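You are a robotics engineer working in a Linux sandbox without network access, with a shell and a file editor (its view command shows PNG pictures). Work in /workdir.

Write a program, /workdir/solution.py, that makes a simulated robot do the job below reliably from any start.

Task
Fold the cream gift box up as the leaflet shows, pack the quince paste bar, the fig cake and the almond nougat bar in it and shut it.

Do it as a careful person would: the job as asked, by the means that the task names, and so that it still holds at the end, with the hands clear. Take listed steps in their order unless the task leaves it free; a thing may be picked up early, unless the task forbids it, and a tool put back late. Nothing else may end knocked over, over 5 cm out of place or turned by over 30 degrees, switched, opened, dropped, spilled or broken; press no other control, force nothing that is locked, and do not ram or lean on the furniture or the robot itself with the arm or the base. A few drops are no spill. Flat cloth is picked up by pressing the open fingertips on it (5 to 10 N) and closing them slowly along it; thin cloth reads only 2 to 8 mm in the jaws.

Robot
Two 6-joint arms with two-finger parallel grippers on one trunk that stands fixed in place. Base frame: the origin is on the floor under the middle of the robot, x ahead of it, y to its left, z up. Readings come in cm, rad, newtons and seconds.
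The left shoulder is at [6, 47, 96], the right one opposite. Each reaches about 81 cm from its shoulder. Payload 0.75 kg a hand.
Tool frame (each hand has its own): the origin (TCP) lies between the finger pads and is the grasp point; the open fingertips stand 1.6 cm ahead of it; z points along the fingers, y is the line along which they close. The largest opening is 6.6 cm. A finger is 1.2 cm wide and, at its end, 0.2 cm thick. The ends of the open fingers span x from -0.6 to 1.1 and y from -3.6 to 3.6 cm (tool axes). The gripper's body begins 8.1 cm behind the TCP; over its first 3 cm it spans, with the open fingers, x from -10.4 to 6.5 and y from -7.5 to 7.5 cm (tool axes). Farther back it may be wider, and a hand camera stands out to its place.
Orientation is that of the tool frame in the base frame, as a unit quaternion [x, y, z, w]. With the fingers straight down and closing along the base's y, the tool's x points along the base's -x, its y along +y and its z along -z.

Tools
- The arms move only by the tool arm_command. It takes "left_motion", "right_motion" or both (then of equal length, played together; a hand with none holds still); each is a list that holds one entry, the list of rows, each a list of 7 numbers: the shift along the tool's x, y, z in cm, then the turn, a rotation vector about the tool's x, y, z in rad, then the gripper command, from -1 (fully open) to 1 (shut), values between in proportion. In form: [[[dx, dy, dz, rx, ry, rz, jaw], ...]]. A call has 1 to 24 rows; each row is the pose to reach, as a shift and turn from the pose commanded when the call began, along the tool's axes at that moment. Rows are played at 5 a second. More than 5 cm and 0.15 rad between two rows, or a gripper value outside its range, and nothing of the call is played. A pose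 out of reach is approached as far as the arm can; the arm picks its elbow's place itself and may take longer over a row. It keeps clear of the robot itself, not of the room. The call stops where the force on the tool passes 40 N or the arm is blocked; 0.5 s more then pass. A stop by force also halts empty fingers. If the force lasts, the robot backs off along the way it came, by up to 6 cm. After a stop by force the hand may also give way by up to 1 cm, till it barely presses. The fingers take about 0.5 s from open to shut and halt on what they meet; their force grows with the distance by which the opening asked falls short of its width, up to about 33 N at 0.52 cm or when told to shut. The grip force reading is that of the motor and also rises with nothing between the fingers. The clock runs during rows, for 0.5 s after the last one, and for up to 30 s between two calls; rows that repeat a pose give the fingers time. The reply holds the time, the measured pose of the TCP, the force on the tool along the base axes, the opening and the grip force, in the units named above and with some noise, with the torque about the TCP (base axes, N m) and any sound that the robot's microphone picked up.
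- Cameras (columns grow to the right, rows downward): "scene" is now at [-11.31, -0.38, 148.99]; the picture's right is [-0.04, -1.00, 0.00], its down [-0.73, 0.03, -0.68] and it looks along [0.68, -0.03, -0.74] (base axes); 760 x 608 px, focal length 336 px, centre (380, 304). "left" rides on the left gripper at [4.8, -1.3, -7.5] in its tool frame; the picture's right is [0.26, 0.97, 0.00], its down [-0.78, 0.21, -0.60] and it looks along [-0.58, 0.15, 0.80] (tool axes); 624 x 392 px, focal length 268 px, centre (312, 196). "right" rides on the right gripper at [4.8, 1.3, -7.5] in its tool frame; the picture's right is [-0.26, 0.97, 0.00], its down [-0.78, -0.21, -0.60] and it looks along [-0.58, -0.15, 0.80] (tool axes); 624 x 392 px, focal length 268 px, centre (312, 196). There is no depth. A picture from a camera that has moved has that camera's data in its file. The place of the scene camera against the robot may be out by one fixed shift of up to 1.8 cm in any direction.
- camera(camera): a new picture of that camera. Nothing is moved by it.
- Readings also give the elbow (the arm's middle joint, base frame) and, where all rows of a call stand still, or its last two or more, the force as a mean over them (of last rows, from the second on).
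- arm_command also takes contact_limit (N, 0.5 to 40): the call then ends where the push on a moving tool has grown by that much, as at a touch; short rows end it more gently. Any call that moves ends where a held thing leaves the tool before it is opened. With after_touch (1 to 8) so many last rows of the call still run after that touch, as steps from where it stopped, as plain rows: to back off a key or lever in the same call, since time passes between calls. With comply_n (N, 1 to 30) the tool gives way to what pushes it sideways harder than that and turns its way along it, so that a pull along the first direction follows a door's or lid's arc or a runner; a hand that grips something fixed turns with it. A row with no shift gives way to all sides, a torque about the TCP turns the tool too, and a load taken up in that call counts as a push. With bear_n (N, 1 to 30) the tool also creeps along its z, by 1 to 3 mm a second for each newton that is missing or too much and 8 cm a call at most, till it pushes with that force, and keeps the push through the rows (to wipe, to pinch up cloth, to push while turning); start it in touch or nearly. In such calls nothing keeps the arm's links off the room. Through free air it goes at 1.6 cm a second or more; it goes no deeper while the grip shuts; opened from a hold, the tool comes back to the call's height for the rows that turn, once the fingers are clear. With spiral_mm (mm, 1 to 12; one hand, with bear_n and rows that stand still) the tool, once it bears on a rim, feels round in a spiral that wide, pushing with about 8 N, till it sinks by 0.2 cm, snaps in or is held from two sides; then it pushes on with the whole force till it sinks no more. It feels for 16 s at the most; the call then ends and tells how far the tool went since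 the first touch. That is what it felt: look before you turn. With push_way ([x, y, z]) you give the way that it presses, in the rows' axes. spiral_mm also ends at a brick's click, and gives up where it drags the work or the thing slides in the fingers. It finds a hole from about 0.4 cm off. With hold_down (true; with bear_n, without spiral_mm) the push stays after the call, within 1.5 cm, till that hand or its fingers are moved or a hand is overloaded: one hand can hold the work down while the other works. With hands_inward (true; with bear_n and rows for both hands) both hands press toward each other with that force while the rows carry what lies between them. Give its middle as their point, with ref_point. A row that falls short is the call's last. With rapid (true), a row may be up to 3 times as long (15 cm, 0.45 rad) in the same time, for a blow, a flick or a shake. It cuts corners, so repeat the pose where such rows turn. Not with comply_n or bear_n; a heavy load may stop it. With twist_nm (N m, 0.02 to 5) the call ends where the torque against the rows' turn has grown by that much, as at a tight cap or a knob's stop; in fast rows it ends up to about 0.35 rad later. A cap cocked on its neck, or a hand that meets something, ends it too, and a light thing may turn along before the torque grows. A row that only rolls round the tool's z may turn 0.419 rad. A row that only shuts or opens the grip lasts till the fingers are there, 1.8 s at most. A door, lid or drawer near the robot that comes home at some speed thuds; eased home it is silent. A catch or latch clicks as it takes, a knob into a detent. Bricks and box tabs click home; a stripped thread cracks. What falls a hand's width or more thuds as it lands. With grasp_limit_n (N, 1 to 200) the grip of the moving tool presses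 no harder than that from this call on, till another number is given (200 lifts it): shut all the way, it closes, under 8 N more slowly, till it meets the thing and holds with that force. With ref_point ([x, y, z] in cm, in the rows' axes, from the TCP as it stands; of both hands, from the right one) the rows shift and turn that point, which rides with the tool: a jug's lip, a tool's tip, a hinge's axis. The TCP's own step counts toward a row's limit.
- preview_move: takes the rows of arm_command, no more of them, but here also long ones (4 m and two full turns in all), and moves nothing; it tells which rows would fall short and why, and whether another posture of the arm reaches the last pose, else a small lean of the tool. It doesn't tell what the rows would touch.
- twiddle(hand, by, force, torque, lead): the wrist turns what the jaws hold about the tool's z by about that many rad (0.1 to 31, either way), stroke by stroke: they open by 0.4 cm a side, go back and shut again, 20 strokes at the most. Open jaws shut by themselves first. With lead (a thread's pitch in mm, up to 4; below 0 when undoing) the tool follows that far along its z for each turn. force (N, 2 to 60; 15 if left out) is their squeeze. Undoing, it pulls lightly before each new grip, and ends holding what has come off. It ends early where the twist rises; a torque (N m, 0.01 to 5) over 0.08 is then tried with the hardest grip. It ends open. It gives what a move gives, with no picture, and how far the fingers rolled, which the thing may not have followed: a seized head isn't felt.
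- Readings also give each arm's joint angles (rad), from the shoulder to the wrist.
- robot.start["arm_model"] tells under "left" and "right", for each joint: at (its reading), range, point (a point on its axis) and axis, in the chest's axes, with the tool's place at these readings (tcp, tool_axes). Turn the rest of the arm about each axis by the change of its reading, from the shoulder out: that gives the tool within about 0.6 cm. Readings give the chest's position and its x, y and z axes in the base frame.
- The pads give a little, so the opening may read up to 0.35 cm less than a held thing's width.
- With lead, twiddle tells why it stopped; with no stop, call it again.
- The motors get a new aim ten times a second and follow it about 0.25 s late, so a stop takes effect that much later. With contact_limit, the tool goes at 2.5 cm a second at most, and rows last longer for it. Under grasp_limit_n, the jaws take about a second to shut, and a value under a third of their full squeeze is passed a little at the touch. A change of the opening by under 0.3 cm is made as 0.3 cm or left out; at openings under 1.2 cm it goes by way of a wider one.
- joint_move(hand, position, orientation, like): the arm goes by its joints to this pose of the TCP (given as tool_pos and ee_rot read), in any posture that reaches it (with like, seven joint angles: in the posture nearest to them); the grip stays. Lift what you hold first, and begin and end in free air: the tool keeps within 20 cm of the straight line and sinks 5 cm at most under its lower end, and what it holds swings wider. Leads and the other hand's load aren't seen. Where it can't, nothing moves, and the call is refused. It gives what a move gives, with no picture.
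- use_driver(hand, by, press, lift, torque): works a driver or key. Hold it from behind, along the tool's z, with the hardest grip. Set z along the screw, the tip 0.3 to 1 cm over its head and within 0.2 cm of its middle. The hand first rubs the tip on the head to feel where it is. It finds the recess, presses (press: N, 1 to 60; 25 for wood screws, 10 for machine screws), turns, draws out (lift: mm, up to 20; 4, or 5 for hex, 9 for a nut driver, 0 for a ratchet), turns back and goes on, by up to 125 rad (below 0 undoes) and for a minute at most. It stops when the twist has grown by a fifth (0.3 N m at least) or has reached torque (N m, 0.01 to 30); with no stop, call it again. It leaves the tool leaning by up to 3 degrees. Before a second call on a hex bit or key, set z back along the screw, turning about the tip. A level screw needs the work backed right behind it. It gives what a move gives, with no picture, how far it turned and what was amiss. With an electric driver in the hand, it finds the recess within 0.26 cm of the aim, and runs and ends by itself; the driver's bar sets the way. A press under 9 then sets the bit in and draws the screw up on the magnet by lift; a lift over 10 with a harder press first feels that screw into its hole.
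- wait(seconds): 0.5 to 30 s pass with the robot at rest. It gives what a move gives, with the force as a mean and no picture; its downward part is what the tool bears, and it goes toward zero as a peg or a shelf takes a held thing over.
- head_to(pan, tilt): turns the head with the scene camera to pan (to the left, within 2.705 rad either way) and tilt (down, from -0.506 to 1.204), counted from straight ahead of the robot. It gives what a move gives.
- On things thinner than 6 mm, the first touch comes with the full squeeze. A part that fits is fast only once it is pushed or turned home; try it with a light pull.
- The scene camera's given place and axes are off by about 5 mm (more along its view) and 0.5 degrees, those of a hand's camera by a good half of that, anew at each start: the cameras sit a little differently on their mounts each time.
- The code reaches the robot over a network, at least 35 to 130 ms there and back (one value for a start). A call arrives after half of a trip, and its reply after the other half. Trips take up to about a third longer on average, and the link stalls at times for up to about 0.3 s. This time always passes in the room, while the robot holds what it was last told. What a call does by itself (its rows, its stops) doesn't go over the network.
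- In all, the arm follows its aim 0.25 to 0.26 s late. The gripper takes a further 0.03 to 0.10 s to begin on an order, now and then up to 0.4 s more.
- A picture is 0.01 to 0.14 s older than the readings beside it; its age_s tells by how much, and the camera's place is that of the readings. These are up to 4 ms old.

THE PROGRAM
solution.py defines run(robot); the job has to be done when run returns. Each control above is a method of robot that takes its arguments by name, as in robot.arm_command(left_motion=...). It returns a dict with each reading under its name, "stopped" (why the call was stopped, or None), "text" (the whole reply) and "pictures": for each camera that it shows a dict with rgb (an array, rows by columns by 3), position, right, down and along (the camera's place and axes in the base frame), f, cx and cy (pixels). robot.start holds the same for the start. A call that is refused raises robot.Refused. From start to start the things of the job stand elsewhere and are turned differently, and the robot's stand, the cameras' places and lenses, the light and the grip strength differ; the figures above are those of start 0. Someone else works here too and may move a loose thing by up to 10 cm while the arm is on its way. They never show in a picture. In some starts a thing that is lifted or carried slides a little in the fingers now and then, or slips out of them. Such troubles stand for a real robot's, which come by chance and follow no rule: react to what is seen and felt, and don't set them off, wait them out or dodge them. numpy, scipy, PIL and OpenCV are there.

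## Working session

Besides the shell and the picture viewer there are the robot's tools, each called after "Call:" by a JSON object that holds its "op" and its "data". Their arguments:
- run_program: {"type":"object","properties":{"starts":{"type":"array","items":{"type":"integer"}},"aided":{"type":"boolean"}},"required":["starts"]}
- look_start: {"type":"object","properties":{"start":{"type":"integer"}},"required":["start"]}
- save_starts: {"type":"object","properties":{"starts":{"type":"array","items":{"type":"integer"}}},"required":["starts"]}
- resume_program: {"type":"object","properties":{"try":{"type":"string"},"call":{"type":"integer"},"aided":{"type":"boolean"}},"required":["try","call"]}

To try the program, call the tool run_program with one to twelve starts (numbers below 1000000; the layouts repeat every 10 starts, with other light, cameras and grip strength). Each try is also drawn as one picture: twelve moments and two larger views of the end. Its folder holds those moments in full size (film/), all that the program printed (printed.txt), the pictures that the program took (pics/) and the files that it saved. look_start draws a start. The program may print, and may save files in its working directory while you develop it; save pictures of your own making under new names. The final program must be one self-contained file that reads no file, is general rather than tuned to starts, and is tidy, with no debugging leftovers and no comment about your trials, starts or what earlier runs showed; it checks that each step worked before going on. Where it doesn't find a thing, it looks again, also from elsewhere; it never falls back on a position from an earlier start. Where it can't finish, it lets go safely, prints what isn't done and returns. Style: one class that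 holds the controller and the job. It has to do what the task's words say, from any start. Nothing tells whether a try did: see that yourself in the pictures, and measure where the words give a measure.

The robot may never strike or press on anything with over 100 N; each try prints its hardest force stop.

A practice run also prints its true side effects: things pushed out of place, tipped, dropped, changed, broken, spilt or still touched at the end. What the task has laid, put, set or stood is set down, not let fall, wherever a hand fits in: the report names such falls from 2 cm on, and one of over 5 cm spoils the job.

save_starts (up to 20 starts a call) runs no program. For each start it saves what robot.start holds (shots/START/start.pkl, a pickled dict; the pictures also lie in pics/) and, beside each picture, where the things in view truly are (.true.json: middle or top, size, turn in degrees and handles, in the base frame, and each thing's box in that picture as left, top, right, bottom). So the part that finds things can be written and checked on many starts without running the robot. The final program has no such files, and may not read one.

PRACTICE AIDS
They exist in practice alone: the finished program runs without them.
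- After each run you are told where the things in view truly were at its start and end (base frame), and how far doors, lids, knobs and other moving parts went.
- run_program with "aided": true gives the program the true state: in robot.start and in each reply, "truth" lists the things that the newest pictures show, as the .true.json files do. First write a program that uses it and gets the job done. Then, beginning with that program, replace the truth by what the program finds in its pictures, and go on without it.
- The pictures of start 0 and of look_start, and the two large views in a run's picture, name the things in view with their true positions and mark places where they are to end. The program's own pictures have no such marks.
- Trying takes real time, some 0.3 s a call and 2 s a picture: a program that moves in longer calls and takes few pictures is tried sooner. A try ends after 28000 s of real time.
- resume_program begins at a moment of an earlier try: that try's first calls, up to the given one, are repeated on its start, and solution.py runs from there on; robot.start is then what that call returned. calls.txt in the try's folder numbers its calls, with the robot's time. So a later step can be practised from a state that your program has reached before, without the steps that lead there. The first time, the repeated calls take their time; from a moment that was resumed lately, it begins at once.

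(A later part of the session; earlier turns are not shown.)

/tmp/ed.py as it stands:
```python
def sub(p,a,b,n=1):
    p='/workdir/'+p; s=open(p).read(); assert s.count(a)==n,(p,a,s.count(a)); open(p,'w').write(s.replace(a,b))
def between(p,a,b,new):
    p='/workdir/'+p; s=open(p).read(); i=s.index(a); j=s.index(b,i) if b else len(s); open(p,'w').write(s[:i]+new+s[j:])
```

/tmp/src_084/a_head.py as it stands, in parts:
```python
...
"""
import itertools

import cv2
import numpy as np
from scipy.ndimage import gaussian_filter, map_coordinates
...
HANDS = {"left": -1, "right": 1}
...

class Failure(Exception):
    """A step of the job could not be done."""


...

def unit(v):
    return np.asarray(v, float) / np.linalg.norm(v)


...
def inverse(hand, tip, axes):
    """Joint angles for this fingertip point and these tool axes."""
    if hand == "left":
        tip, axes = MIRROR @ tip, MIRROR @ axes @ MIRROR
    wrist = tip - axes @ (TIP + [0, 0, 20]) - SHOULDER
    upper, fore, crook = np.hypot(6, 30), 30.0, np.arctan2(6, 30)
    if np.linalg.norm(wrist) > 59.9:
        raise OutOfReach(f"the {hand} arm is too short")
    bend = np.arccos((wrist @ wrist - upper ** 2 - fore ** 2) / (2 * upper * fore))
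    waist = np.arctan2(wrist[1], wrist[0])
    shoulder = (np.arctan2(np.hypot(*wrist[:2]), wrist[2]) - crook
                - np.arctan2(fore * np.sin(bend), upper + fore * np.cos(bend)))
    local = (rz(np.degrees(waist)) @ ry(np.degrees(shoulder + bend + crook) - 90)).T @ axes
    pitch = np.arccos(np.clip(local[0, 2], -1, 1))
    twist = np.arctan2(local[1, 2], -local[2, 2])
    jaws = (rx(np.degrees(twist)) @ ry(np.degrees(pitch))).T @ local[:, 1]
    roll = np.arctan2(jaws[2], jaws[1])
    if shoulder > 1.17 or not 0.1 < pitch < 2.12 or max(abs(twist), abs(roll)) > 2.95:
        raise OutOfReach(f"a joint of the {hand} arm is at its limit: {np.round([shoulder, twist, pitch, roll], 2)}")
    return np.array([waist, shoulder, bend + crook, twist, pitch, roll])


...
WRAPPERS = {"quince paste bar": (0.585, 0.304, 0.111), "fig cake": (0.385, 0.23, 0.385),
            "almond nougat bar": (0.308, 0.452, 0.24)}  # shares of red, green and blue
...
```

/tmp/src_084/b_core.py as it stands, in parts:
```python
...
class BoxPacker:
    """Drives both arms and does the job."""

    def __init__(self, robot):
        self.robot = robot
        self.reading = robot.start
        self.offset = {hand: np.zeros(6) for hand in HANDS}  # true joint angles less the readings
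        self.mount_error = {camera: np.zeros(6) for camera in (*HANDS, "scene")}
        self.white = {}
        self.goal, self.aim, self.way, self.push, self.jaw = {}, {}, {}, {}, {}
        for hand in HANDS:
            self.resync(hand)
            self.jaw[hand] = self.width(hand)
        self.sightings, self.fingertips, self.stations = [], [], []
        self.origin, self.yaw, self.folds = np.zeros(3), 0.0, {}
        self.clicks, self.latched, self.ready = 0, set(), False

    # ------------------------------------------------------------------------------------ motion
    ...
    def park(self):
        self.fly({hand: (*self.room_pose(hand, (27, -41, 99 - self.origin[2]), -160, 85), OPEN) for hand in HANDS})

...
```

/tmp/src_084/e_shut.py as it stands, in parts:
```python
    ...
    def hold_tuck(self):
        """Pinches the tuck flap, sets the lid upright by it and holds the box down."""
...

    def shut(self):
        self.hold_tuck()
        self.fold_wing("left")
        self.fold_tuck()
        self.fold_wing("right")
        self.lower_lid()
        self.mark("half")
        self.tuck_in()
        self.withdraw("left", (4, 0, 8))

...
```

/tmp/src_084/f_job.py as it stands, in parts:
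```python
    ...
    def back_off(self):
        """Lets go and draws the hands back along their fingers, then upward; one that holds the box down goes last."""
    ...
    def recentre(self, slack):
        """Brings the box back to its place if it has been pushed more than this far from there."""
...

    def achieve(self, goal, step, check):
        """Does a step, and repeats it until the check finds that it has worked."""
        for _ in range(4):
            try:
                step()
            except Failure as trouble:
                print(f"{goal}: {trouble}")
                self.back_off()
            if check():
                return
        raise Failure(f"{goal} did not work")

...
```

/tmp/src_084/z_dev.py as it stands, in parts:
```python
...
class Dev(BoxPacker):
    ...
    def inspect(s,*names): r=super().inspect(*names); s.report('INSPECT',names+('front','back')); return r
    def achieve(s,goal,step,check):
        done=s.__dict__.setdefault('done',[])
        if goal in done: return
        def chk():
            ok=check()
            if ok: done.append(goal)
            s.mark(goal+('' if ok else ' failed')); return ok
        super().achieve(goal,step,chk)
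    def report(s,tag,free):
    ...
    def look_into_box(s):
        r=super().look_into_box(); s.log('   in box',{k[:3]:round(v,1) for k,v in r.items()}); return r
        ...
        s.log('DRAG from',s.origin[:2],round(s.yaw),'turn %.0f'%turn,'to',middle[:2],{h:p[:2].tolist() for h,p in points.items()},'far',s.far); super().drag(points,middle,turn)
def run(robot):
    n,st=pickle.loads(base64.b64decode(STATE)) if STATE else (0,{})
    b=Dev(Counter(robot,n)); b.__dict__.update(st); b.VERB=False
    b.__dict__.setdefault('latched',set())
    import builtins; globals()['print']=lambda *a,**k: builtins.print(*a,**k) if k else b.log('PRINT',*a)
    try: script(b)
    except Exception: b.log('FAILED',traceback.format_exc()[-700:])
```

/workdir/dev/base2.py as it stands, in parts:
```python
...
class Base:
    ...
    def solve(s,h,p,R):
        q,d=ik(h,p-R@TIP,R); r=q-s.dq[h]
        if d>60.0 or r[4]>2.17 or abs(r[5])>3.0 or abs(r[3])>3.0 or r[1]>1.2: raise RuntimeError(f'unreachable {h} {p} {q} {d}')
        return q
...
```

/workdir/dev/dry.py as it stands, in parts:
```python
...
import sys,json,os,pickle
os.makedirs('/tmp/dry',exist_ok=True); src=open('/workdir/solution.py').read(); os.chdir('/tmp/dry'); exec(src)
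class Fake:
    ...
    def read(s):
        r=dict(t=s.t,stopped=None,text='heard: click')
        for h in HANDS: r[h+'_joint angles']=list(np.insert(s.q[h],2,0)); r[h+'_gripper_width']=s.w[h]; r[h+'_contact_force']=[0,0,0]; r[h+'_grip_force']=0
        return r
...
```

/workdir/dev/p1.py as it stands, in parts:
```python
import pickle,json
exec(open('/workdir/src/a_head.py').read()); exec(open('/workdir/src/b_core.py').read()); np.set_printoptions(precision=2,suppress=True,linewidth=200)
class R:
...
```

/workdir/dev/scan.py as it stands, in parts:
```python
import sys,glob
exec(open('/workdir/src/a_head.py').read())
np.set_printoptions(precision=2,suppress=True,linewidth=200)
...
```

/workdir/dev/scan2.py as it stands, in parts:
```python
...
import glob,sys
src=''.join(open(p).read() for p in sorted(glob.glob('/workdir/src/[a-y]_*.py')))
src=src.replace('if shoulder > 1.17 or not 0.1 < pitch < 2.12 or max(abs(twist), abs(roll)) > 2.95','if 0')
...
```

```bash
cd /workdir && cat > /tmp/e4.py <<'EOF'
exec(open('/tmp/ed.py').read())
import re,glob
between('src/a_head.py','class Failure(Exception):','def unit(v):','')
sub('src/a_head.py','''is at its limit: {np.round([shoulder, twist, pitch, roll], 2)}")''','''is at its limit")''')
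for p in glob.glob('/workdir/src/*.py'):
    s=open(p).read(); s=re.sub(r'\b(OutOfReach|Failure)\b','RuntimeError',s); open(p,'w').write(s)
sub('src/a_head.py','''    """Joint angles for this fingertip point and these tool axes."""''','''    """Joint angles for this fingertip point and these tool axes; a RuntimeError if the arm cannot take them."""''')
sub('src/b_core.py','''    """Drives both arms and does the job."""''','''    """Drives both arms and does the job. A step that goes wrong raises a RuntimeError and is tried again."""''')
sub('src/b_core.py','''        self.clicks, self.latched, self.ready = 0, set(), False
''','''        self.table, self.far = None, None  # the table's outline, and the x where the things at its back begin
        self.clicks, self.latched, self.ready = 0, set(), False
''')
between('src/f_job.py','    def achieve(self',None,'''    def achieve(self, goal, step, check, slack=2.2):
        """Does a step, with the box within slack of its place, and repeats it until the check finds that it has worked."""
        for _ in range(4):
            try:
                if self.ready:
                    self.recentre(slack)
                step()
            except RuntimeError as trouble:
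                print(f"{goal}: {trouble}")
                self.back_off()
            if check():
                return
        raise RuntimeError(f"{goal} did not work")

    def stands(self, least, *names):
        """A check that these creases stay folded at least so far."""
        return lambda: self.inspect(*names) > least

    def steps(self):
        """The job in the leaflet's order: each goal, the step that reaches it and its check."""
        return [
            ("laying out the work", self.prepare, lambda: self.ready),
            ("raising the front wall", self.raise_front, self.stands(22, "front")),
            ("folding the front wall", self.fold_front, self.stands(54, "front"), 7.0),
            ("raising the back wall", self.raise_back, self.stands(32, "back")),
            ("folding the back wall", self.fold_back, self.stands(62, "back")),
            *[(f"folding the {hand} ears", partial(self.fold_ears, hand),
               self.stands(55, f"{hand} front ear", f"{hand} back ear"), 1.5) for hand in HANDS],
            *[(f"raising the {hand} side", partial(self.raise_side, hand), self.stands(28, f"{hand} outer")) for hand in HANDS],
            *[(f"latching the {hand} side", partial(self.close_side, hand), partial(self.side_latched, hand)) for hand in HANDS],
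            ("packing", self.pack, lambda: len(self.look_into_box()) == len(WRAPPERS)),
            ("shutting the lid", self.shut, self.is_shut),
        ]

    def do_job(self):
        left = self.steps()
        try:
            while left:
                self.achieve(*left[0])
                del left[0]
            print("The box is folded, packed and shut.")
        except (RuntimeError, ValueError, cv2.error, self.robot.Refused) as trouble:
            print(f"Giving up, since {trouble}. Not done: {', '.join(goal for goal, *_ in left)}.")
            self.back_off()
        with suppress(RuntimeError):
            self.park()
''')
sub('src/a_head.py','import itertools\n','import itertools\nfrom contextlib import suppress\nfrom functools import partial\n')
sub('src/e_shut.py','''    def shut(self):
        self.hold_tuck()''','''    def shut(self):
        if "tuck" not in self.folds:
            self.inspect("lid")
        self.hold_tuck()''')
between('src/z_dev.py','    def achieve(s,goal,step,check):','        done=s','    def achieve(s,goal,step,check,*a):\n')
sub('src/z_dev.py','super().achieve(goal,step,chk)','super().achieve(goal,step,chk,*a)')
EOF
python3 /tmp/e4.py
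cat > dev/final.py <<'EOF'
# builds the final solution.py from src/ without the development hooks
import glob,re,ast
src=''.join(open(p).read() for p in sorted(glob.glob('/workdir/src/[a-y]_*.py')))
out=[]
for l in src.split('\n'):
    if re.match(r'\s*self\.(note|mark|keep|report)\(',l) or re.match(r'\s*self\.bare =',l): continue
    if re.match(r'\s*names = \[f"\{hand\} \{part\}"',l): continue
    out.append(l)
s='\n'.join(out).rstrip()+'\n\n\ndef run(robot):\n    BoxPacker(robot).do_job()\n'
s=s.replace('"""\n\n        def ','"""\n        def ')
compile(s,'solution.py','exec'); open('/workdir/solution.py','w').write(s)
EOF
python3 dev/final.py; python3 -m pyflakes solution.py 2>&1 | head; grep -n -E "tipbox|names\)|note\(|mark\(" solution.py | head -20; awk 'length>125' solution.py | wc -l; awk 'length>120' solution.py | wc -l; wc -l solution.py
```

```text
python3.13: No module named pyflakes
273:def edge_support(view, slopes, pose, folds, names):
275:    family = set(names)
883:        free = [name for name in loose if name in self.folds and name not in names] + list(names)
891:        return min(self.folds[name] for name in names)
893:    def inspect(self, *names):
1204:    def find_packets(self, names):
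1214:                if len(found) == len(names):
1333:    def clear_room(self, names):
1337:            places = self.find_packets(names)
1519:    def stands(self, least, *names):
1521:        return lambda: self.inspect(*names) > least
22
42
1554 solution.py
```

```bash
cd /workdir && wc -l solution.py && sed -n 1,420p solution.py
```

```text
1554 solution.py
"""Folds a roll-end gift box from its flat blank, packs three sweets in it and shuts it.

Lengths are in cm, angles in degrees (joint angles in rad), forces in N. The box frame has its
origin on the table under the middle of the box's floor, u to the right, v to the lid, z up.
"""
import itertools
from contextlib import suppress
from functools import partial

import cv2
import numpy as np
from scipy.ndimage import gaussian_filter, map_coordinates
from scipy.optimize import least_squares
from scipy.spatial.transform import Rotation

HANDS = {"left": -1, "right": 1}
OTHER = {"left": "right", "right": "left"}
UP = np.array([0.0, 0.0, 1.0])


def unit(v):
    return np.asarray(v, float) / np.linalg.norm(v)


def wrap(angle, period=360.0):
    return (angle + period / 2) % period - period / 2


def cosd(angle):
    return np.cos(np.radians(angle))


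def sind(angle):
    return np.sin(np.radians(angle))


def rx(angle):
    c, s = cosd(angle), sind(angle)
    return np.array([[1, 0, 0], [0, c, -s], [0, s, c]])


def ry(angle):
    c, s = cosd(angle), sind(angle)
    return np.array([[c, 0, s], [0, 1, 0], [-s, 0, c]])


def rz(angle):
    c, s = cosd(angle), sind(angle)
    return np.array([[c, -s, 0], [s, c, 0], [0, 0, 1]])


def from_rotvec(v):
    return cv2.Rodrigues(np.array(v, float))[0]


def to_rotvec(matrix):
    return Rotation.from_matrix(matrix).as_rotvec()


# ---------------------------------------------------------------------------------------- arms

SHOULDER = np.array([6.0, -47.0, 96.0])
MIRROR = np.diag([1.0, -1.0, 1.0])
FINGERS_DOWN = np.diag([-1.0, 1.0, -1.0])
FLANGE = np.array([[0.0, 0, 1], [0, 1, 0], [-1, 0, 0]])
TIP = np.array([0.36, 0.0, 1.6])  # midway between the fingertips, in the tool frame
OPEN = 6.6
HAND_CORNERS = np.array([(x, y, z) for x, reach, z in ((-10.4, 2.3, -9.5), (-2.8, 7.5, -8.1), (2.5, 7.5, -8.1), (6.5, 2.4, -7.2))
                         for y in (-reach, reach)])
JOINT_LAG = np.array([0.002, 0.0135, 0.007, 0.003, 0.003, 0.003])  # friction over stiffness
JOINT_SAG = np.array([0.0, 0.013, -0.006, 0.0, 0.005, 0.0])
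JOINT_STIFFNESS = np.array([85.0, 280.0, 270.0, 45.0, 100.0, 15.0])  # N m / rad


def lean(azimuth, elevation, roll=0.0):
    """Tool axes with the wrist in this direction from the fingertips; at roll 0 the jaws are level."""
    return rz(azimuth + 180) @ ry(elevation - 90) @ FINGERS_DOWN @ rz(roll)


def forward(hand, q):
    """Fingertip point and tool axes at these joint angles."""
    a = np.degrees(q)
    upper = rz(a[0]) @ ry(a[1])
    fore = upper @ ry(a[2] - 90)
    axes = fore @ rx(a[3]) @ ry(a[4]) @ rx(a[5]) @ FLANGE
    tip = SHOULDER + upper @ [6, 0, 30] + fore @ [30, 0, 0] + axes @ (TIP + [0, 0, 20])
    return (MIRROR @ tip, MIRROR @ axes @ MIRROR) if hand == "left" else (tip, axes)


def inverse(hand, tip, axes):
    """Joint angles for this fingertip point and these tool axes; a RuntimeError if the arm cannot take them."""
    if hand == "left":
        tip, axes = MIRROR @ tip, MIRROR @ axes @ MIRROR
    wrist = tip - axes @ (TIP + [0, 0, 20]) - SHOULDER
    upper, fore, crook = np.hypot(6, 30), 30.0, np.arctan2(6, 30)
    if np.linalg.norm(wrist) > 59.9:
        raise RuntimeError(f"the {hand} arm is too short")
    bend = np.arccos((wrist @ wrist - upper ** 2 - fore ** 2) / (2 * upper * fore))
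    waist = np.arctan2(wrist[1], wrist[0])
    shoulder = (np.arctan2(np.hypot(*wrist[:2]), wrist[2]) - crook
                - np.arctan2(fore * np.sin(bend), upper + fore * np.cos(bend)))
    local = (rz(np.degrees(waist)) @ ry(np.degrees(shoulder + bend + crook) - 90)).T @ axes
    pitch = np.arccos(np.clip(local[0, 2], -1, 1))
    twist = np.arctan2(local[1, 2], -local[2, 2])
    jaws = (rx(np.degrees(twist)) @ ry(np.degrees(pitch))).T @ local[:, 1]
    roll = np.arctan2(jaws[2], jaws[1])
    if shoulder > 1.17 or not 0.1 < pitch < 2.12 or max(abs(twist), abs(roll)) > 2.95:
        raise RuntimeError(f"a joint of the {hand} arm is at its limit")
    return np.array([waist, shoulder, bend + crook, twist, pitch, roll])


def command_row(start, end, jaw):
    """The row of an arm command that leads from one (tip, axes) to another."""
    shift = start[1].T @ (end[0] - end[1] @ TIP - start[0]) + TIP
    return np.r_[shift, to_rotvec(start[1].T @ end[1]), np.clip(1 - 2 * jaw / OPEN, -1, 1)].tolist()


def within_row(hand, start, end):
    """The joint angles as far from start toward end as one row may go."""
    row = command_row(forward(hand, start), forward(hand, end), 0.0)
    return start + (end - start) / max(1.0, np.linalg.norm(row[:3]) / 4.8, np.linalg.norm(row[3:6]) / 0.143)


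def levers(hand, q):
    """For each joint, how the fingertip point moves per radian."""
    tip = forward(hand, q)[0]
    return np.array([forward(hand, q + 1e-5 * e)[0] - tip for e in np.eye(6)]) / 1e-5


# ----------------------------------------------------------------------------------------- box

CARD = 0.3
HALF_DEPTH = 5.75
LID_HINGE = np.array([0.0, 5.8, 5.43])
FRONT = np.array([0.0, -1.0, 0.0])


def both_halves(points):
    return points + [(-u, v) for u, v in points[::-1]]


def make_panels():
    """Each panel's parent, a point on its crease, the way outward from it, and its flat outline."""
    panels = {
        "floor": (None, (0, 0), (1, 0), both_halves([(10.33, -5.75), (10.33, 5.75)])),
        "front": ("floor", (0, -5.75), (0, -1), both_halves([(9.98, -11.05), (9.98, -5.75)])),
        "back": ("floor", (0, 5.75), (0, 1), both_halves([(9.98, 5.75), (9.98, 11.03)])),
        "lid": ("back", (0, 11.03), (0, 1), both_halves([(9.2, 11.03), (9.2, 22.2)])),
        "tuck": ("lid", (0, 22.2), (0, 1), both_halves([(8.85, 22.2), (8.85, 25.2), (8.3, 26.4), (7.0, 26.95)])),
    }
    ear = [(9.98, 5.95), (15.0, 5.95), (15.5, 6.2), (15.5, 9.3), (12.8, 10.7), (9.98, 10.95)]
    for hand, side in HANDS.items():
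        for name, parent, outline in (
                ("front ear", "front", [(u, -v) for u, v in ear]),
                ("back ear", "back", ear),
                ("outer", "floor", [(10.33, -5.75), (15.64, -5.75), (15.64, 5.75), (10.33, 5.75)]),
                ("top", f"{hand} outer", [(15.64, -5.6), (16.3, -5.6), (16.3, 5.6), (15.64, 5.6)]),
                ("inner", f"{hand} top", [(16.3, -5.45), (21.6, -5.3), (21.6, 5.3), (16.3, 5.45)]),
                ("wing", "lid", [(9.2, 11.1), (11.2, 12.2), (13.0, 14.6), (13.8, 17.2), (13.8, 20.3), (9.2, 21.6)])):
            panels[f"{hand} {name}"] = (parent, (side * outline[0][0], 0), (side, 0),
                                        [(side * u, v) for u, v in outline])
    return {name: (parent, np.array([*point, CARD / 2]), np.array([*way, 0.0]),
                   np.array([(u, v, CARD / 2) for u, v in outline]))
            for name, (parent, point, way, outline) in panels.items()}


PANELS = make_panels()


def panel_frames(folds):
    """For each panel, the turn and shift that take its flat points to where these folds put them."""
    frames = {None: (np.eye(3), np.zeros(3))}
    for name, (parent, point, way, _) in PANELS.items():
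        turn, shift = frames[parent]
        fold = from_rotvec(np.array([way[1], -way[0], 0]) * np.radians(folds.get(name, 0.0)))
        frames[name] = (turn @ fold, shift + turn @ (point - fold @ point))
    return frames


def rim_samples(outline, spacing=0.4):
    """Points along a convex outline, with the edge's direction and its outward normal at each."""
    rows = []
    for a, b in zip(outline, np.roll(outline, -1, 0)):
        count = int(np.linalg.norm(b - a) / spacing)
        normal = np.cross(unit(b - a), UP)
        normal *= np.sign(normal @ (a - outline.mean(0)))
        rows += [(a + (b - a) * (k + 0.5) / count, unit(b - a), normal) for k in range(count)]
    return np.array(rows)


RIMS = {name: rim_samples(panel[3]) for name, panel in PANELS.items()}
RIM_OWNER = np.concatenate([np.full(len(rim), k) for k, rim in enumerate(RIMS.values())])
RIM = np.concatenate(list(RIMS.values()))


def folded(folds, points, owners):
    """Flat points of the blank, each on the panel with that number, after folding."""
    frames = panel_frames(folds)
    turns = np.array([frames[name][0] for name in PANELS])
    shifts = np.array([frames[name][1] for name in PANELS])
    return np.einsum("nij,nj->ni", turns[owners], points) + shifts[owners]


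# ------------------------------------------------------------------------------------ pictures

# outlines of the two fingertips as the right hand's camera sees them, in the tool frame
FINGER_OUTLINES = np.array([[(0.6, 4.15, 1.62), (0.88, 3.3, 1.62), (-0.16, 3.3, 1.62), (-1.21, 3.68, 1.62)],
                            [(0.6, -4.37, 1.62), (0.88, -3.3, 1.62), (-0.16, -3.3, 1.62), (-1.3, -4.04, 1.62)]])


def project(view, pose, points):
    """Pixels of these points for a camera at this pose (position, axes); nan behind the camera."""
    d = (points - pose[0]) @ pose[1]
    depth = np.where(d[..., 2:] > 1.0, d[..., 2:], np.nan)
    return view["centre"] + view["f"] * d[..., :2] / depth


def on_plane(view, pose, pixels, height):
    """The points at this height that these pixels show; far away for pixels above the horizon."""
    rays = (pixels - view["centre"]) / view["f"] @ pose[1][:, :2].T + pose[1][:, 2]
    return pose[0] + rays * (height - pose[0][2]) / np.minimum(rays[..., 2:], -1e-3)


def sample(image, pixels):
    pixels = np.nan_to_num(pixels, nan=-9.0)
    return map_coordinates(image, [pixels[..., 1], pixels[..., 0]], order=1, cval=0.0)


def silhouette(view, pose, folds):
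    """Mask of the pixels that the card covers."""
    mask = np.zeros(view["blue"].shape, np.uint8)
    frames = panel_frames(folds)
    for name, panel in PANELS.items():
        turn, shift = frames[name]
        corners = np.concatenate([panel[3] + CARD / 2 * UP, panel[3] - CARD / 2 * UP]) @ turn.T + shift
        pixels = project(view, pose, corners)
        if np.isfinite(pixels).all():
            cv2.fillConvexPoly(mask, cv2.convexHull(np.int32(pixels * 16)), 1, shift=4)
    return mask


def match_rim(view, pose, folds, reach):
    """Finds the card's edge against the table within reach pixels of where it is expected.

    Returns the flat points that were found, their panels, their pixels and the edge's normals.
    """
    def seen(points):
        return project(view, pose, folded(folds, points, RIM_OWNER))

    middle = seen(RIM[:, 0])
    normal = (seen(RIM[:, 0] + 0.05 * RIM[:, 1]) - middle)[:, ::-1] * [1, -1]
    normal /= np.linalg.norm(normal, axis=1, keepdims=True) + 1e-9
    normal *= np.sign(((seen(RIM[:, 0] + 0.05 * RIM[:, 2]) - middle) * normal).sum(1))[:, None]
    face = np.sign(((seen(RIM[:, 0] + 0.05 * UP) - middle) * normal).sum(1))
    points = RIM[:, 0] + np.nan_to_num(face)[:, None] * CARD / 2 * UP
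    pixels = seen(points)
    covered = silhouette(view, pose, folds).astype(np.float32)
    keep = np.isfinite(pixels + normal).all(1)
    keep &= (sample(covered, pixels + 2 * normal) < 0.3) & (sample(covered, pixels + 4 * normal) < 0.3)
    points, owners, pixels, normal = points[keep], RIM_OWNER[keep], pixels[keep], normal[keep]

    steps = np.arange(-reach - 3, reach + 3.1, 0.5)
    line = pixels[:, None] + normal[:, None] * steps[:, None]
    blue, card, wood = (sample(view[key], line) for key in ("blue", "card", "wood"))
    drop = (blue[:, 4:-8] - blue[:, 8:-4]) * (card[:, :-12] > 0.5) * (wood[:, 12:] > 0.5)
    best = np.argmax(drop * np.exp(-0.5 * (steps[6:-6] / reach) ** 2), 1).clip(1, drop.shape[1] - 2)
    before, peak, after = (drop[np.arange(len(best)), best + k] for k in (-1, 0, 1))
    offset = steps[6:-6][best] + 0.5 * np.clip(0.5 * (before - after) / np.minimum(before - 2 * peak + after, -1e-3), -1, 1)
    good = peak > 14
    return points[good], owners[good], (pixels + normal * offset[:, None])[good], normal[good]


def edge_support(view, slopes, pose, folds, names):
    """How much of the rim of these panels, and of those that hang on them, lies on edges in the picture."""
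    family = set(names)
    for child, panel in PANELS.items():
        family |= {child} if panel[0] in family else set()
    own = np.isin(RIM_OWNER, [k for k, panel in enumerate(PANELS) if panel in family])
    first, second = (project(view, pose, folded(folds, RIM[own, 0] + k * RIM[own, 1], RIM_OWNER[own])) for k in (0, 0.4))
    along = np.nan_to_num(second - first)
    length = np.linalg.norm(along, axis=1)
    normal = along[:, ::-1] * [1, -1] / (length[:, None] + 1e-9)
    reach = 2 if view["camera"] in HANDS else 1
    right, down = (sample(slope, first[:, None] + normal[:, None] * np.arange(-reach, reach + 1)[:, None])
                   for slope in slopes)
    across = abs(right * normal[:, :1] + down * normal[:, 1:]) - 0.5 * abs(right * normal[:, 1:] - down * normal[:, :1])
    return (across.max(1) / 0.04).clip(0, 1) @ np.minimum(length, 1)


def align(views, state, spread, reaches):
    """Fits the parameters x so that the card's outline lies on its edges in all the views.

    state(x) gives the cameras' poses in the box frame and the folds; spread is how far each
    parameter may well be from zero. Returns x, its covariance and the number of edge points that fit.
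    """
    x = np.zeros(len(spread))
    prior = np.diag(1 / np.square(spread))
    information, fitting = prior, 0
    for reach in reaches:
        poses, folds = state(x)
        matches = [match_rim(view, pose, folds, reach) for view, pose in zip(views, poses)]

        def errors(y):
            poses, folds = state(y)
            return np.nan_to_num(np.concatenate([
                ((project(view, pose, folded(folds, points, owners)) - pixels) * normal).sum(1)
                for view, pose, (points, owners, pixels, normal) in zip(views, poses, matches)]))

        error = errors(x)
        slopes = np.column_stack([(errors(x + 1e-3 * s * e) - error) / (1e-3 * s)
                                  for s, e in zip(spread, np.eye(len(x)))])
        for _ in range(5):
            weight = 0.2 / ((0.2 * reach) ** 2 + error ** 2)
            information = slopes.T @ (slopes * weight[:, None]) + prior
            step = -np.linalg.solve(information, slopes.T @ (weight * error) + prior @ x)
            x, error = x + step, error + slopes @ step
        fitting = int((abs(error) < 1.0).sum())
    return x, np.linalg.inv(information), fitting


def find_finger(view, pixels):
    """How far a fingertip's outline lies in the picture from these pixels."""
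    points, normals = [], []
    for a, b in zip(pixels, pixels[1:]):
        normal = unit((b - a)[::-1] * [1, -1])
        normals += [normal * np.sign(normal @ (a - pixels.mean(0)))] * 12
        points += list(a + (b - a) * np.linspace(0.1, 0.9, 12)[:, None])
    points, normals = np.array(points), np.array(normals)
    shift = np.zeros(2)
    for span, step in ((24, 1.0), (1.2, 0.15)):
        grid = shift + np.array(list(itertools.product(np.arange(-span, span + 0.01, step), repeat=2)))
        inside, outside = (sample(view["red"], grid[:, None] + points + k * normals) for k in (-1, 1))
        dark = sample(view["red"], grid[:, None] + points - 4 * normals) < 70
        shift = grid[np.argmax((np.sqrt((outside - inside).clip(0)) * dark).sum(1))]
    return shift


# ------------------------------------------------------------------------------------- packets

WRAPPERS = {"quince paste bar": (0.585, 0.304, 0.111), "fig cake": (0.385, 0.23, 0.385),
            "almond nougat bar": (0.308, 0.452, 0.24)}  # shares of red, green and blue
PACKET = np.array([7.8, 4.2, 2.1])


def grasp_height(axes):
    """How far over the table the fingertips' middle has to be, so that the lower one keeps off it."""
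    return 0.8 + 0.6 * abs(axes[2, 1])


def colours(view, pose, points):
    """The shares of red, green and blue that the view shows at these points, and their brightness."""
    pixels = project(view, pose, points)
    rgb = np.stack([sample(view[key], pixels) for key in ("red", "green", "blue")], -1)
    light = rgb.sum(-1)
    return rgb / (light[..., None] + 1), light


def has_hue(name, shares, light):
    """Which of these colours may be the packet's wrapper, in glare or in shade."""
    tint, wanted = shares - 1 / 3, np.array(WRAPPERS[name]) - 1 / 3
    along = tint @ unit(wanted)
    return (light > 60) & (along > 0.3 * np.linalg.norm(wanted)) & (along > 0.78 * np.linalg.norm(tint, axis=-1))


def match_packet(view, pose, name, middle, span, cell, yaws, far):
    """Looks for a packet's top, a white label in a frame of its wrapper's colour, within span of this point.

    The leaflet, which begins at x = far, is left out. Returns how well it fits, and its x, y and yaw.
    """
    half, reach = int(6 / cell), int((span + 6) / cell)
    x, y = np.mgrid[-reach:reach + 1, -reach:reach + 1] * cell
    shares, light = colours(view, pose, middle + np.dstack([x, y, 0 * x]))
    wrapper, white = (np.clip(1.6 - np.linalg.norm(shares - colour, axis=2) / 0.06, 0, 1) for colour in (WRAPPERS[name], 1 / 3))
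    layers = np.float32(np.dstack([wrapper, white * np.clip(light / 200 - 0.7, 0, 1), has_hue(name, shares, light)]))
    layers[middle[0] + x > np.where(abs(middle[1] + y) < 32, far, 72)] = 0
    x, y = np.mgrid[-half:half + 1, -half:half + 1] * cell
    best = (0.0, None)
    for yaw in yaws:
        along, across = abs(x * cosd(yaw) + y * sind(yaw)), abs(y * cosd(yaw) - x * sind(yaw))
        top, label = (np.clip(np.minimum(part * PACKET[0] - along, part * PACKET[1] - across) / cell + 0.5, 0, 1)
                      for part in (0.5, 0.35))
        round_it = np.maximum(along - PACKET[0] / 2, across - PACKET[1] / 2) > 1.4
        frame, label, round_it = (mask / mask.sum() for mask in (top - label, label, round_it))
        shape = np.float32(np.dstack([frame + 0.2 * label - round_it, 0.8 * label - 0.6 * frame - 0.2 * round_it,
                                      0.5 * frame - 0.2 * round_it]))
        _, score, _, (column, row) = cv2.minMaxLoc(cv2.matchTemplate(layers, shape, cv2.TM_CCORR))
        if score > best[0]:
            best = (score, np.array([*(middle[:2] + (np.array([row, column]) + half - reach) * cell), yaw]))
    return best


def to_table(view, pose, height, key, cell=0.5):
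    """A layer of the view as a map of the plane at this height: rows along x, columns along y."""
    x, y = np.meshgrid(np.arange(*MAP_X, cell), np.arange(*MAP_Y, cell), indexing="ij")
    return sample(view[key], project(view, pose, np.stack([x, y, np.full_like(x, height)], -1)))


MAP_X, MAP_Y = (-10.0, 95.0), (-70.0, 70.0)
PRESS_POINTS = [np.array([side * u, v, CARD]) for side in (-1, 1) for u, v in (
    (19, 0), (13, 0), (12.7, -8.3), (12.7, 8.3), (11.3, 18), (6, 24.5), (7, -8.4), (7, 13), (7, 0))]
BLANK_MIDDLE = np.array([0.0, 6.0, 0.0])
HOLD_FORCE = 17.0
FOLD_RANGES = {"front": (0.0, 79), "back": (0.0, 91), "ear": (-36.0, 91)}  # where a crease may rest with the sides open
SLOTS = (-5.4, 0.0, 5.4)  # u of the packets in the box
ASIDE = np.array([22.0, -3.0, 15.0])  # where a hand is clear of the box, in the box frame


class BoxPacker:
    """Drives both arms and does the job. A step that goes wrong raises a RuntimeError and is tried again."""

    def __init__(self, robot):
        self.robot = robot
        self.reading = robot.start
        self.offset = {hand: np.zeros(6) for hand in HANDS}  # true joint angles less the readings
        self.mount_error = {camera: np.zeros(6) for camera in (*HANDS, "scene")}
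        self.white = {}
        self.goal, self.aim, self.way, self.push, self.jaw = {}, {}, {}, {}, {}
        for hand in HANDS:
            self.resync(hand)
            self.jaw[hand] = self.width(hand)
```

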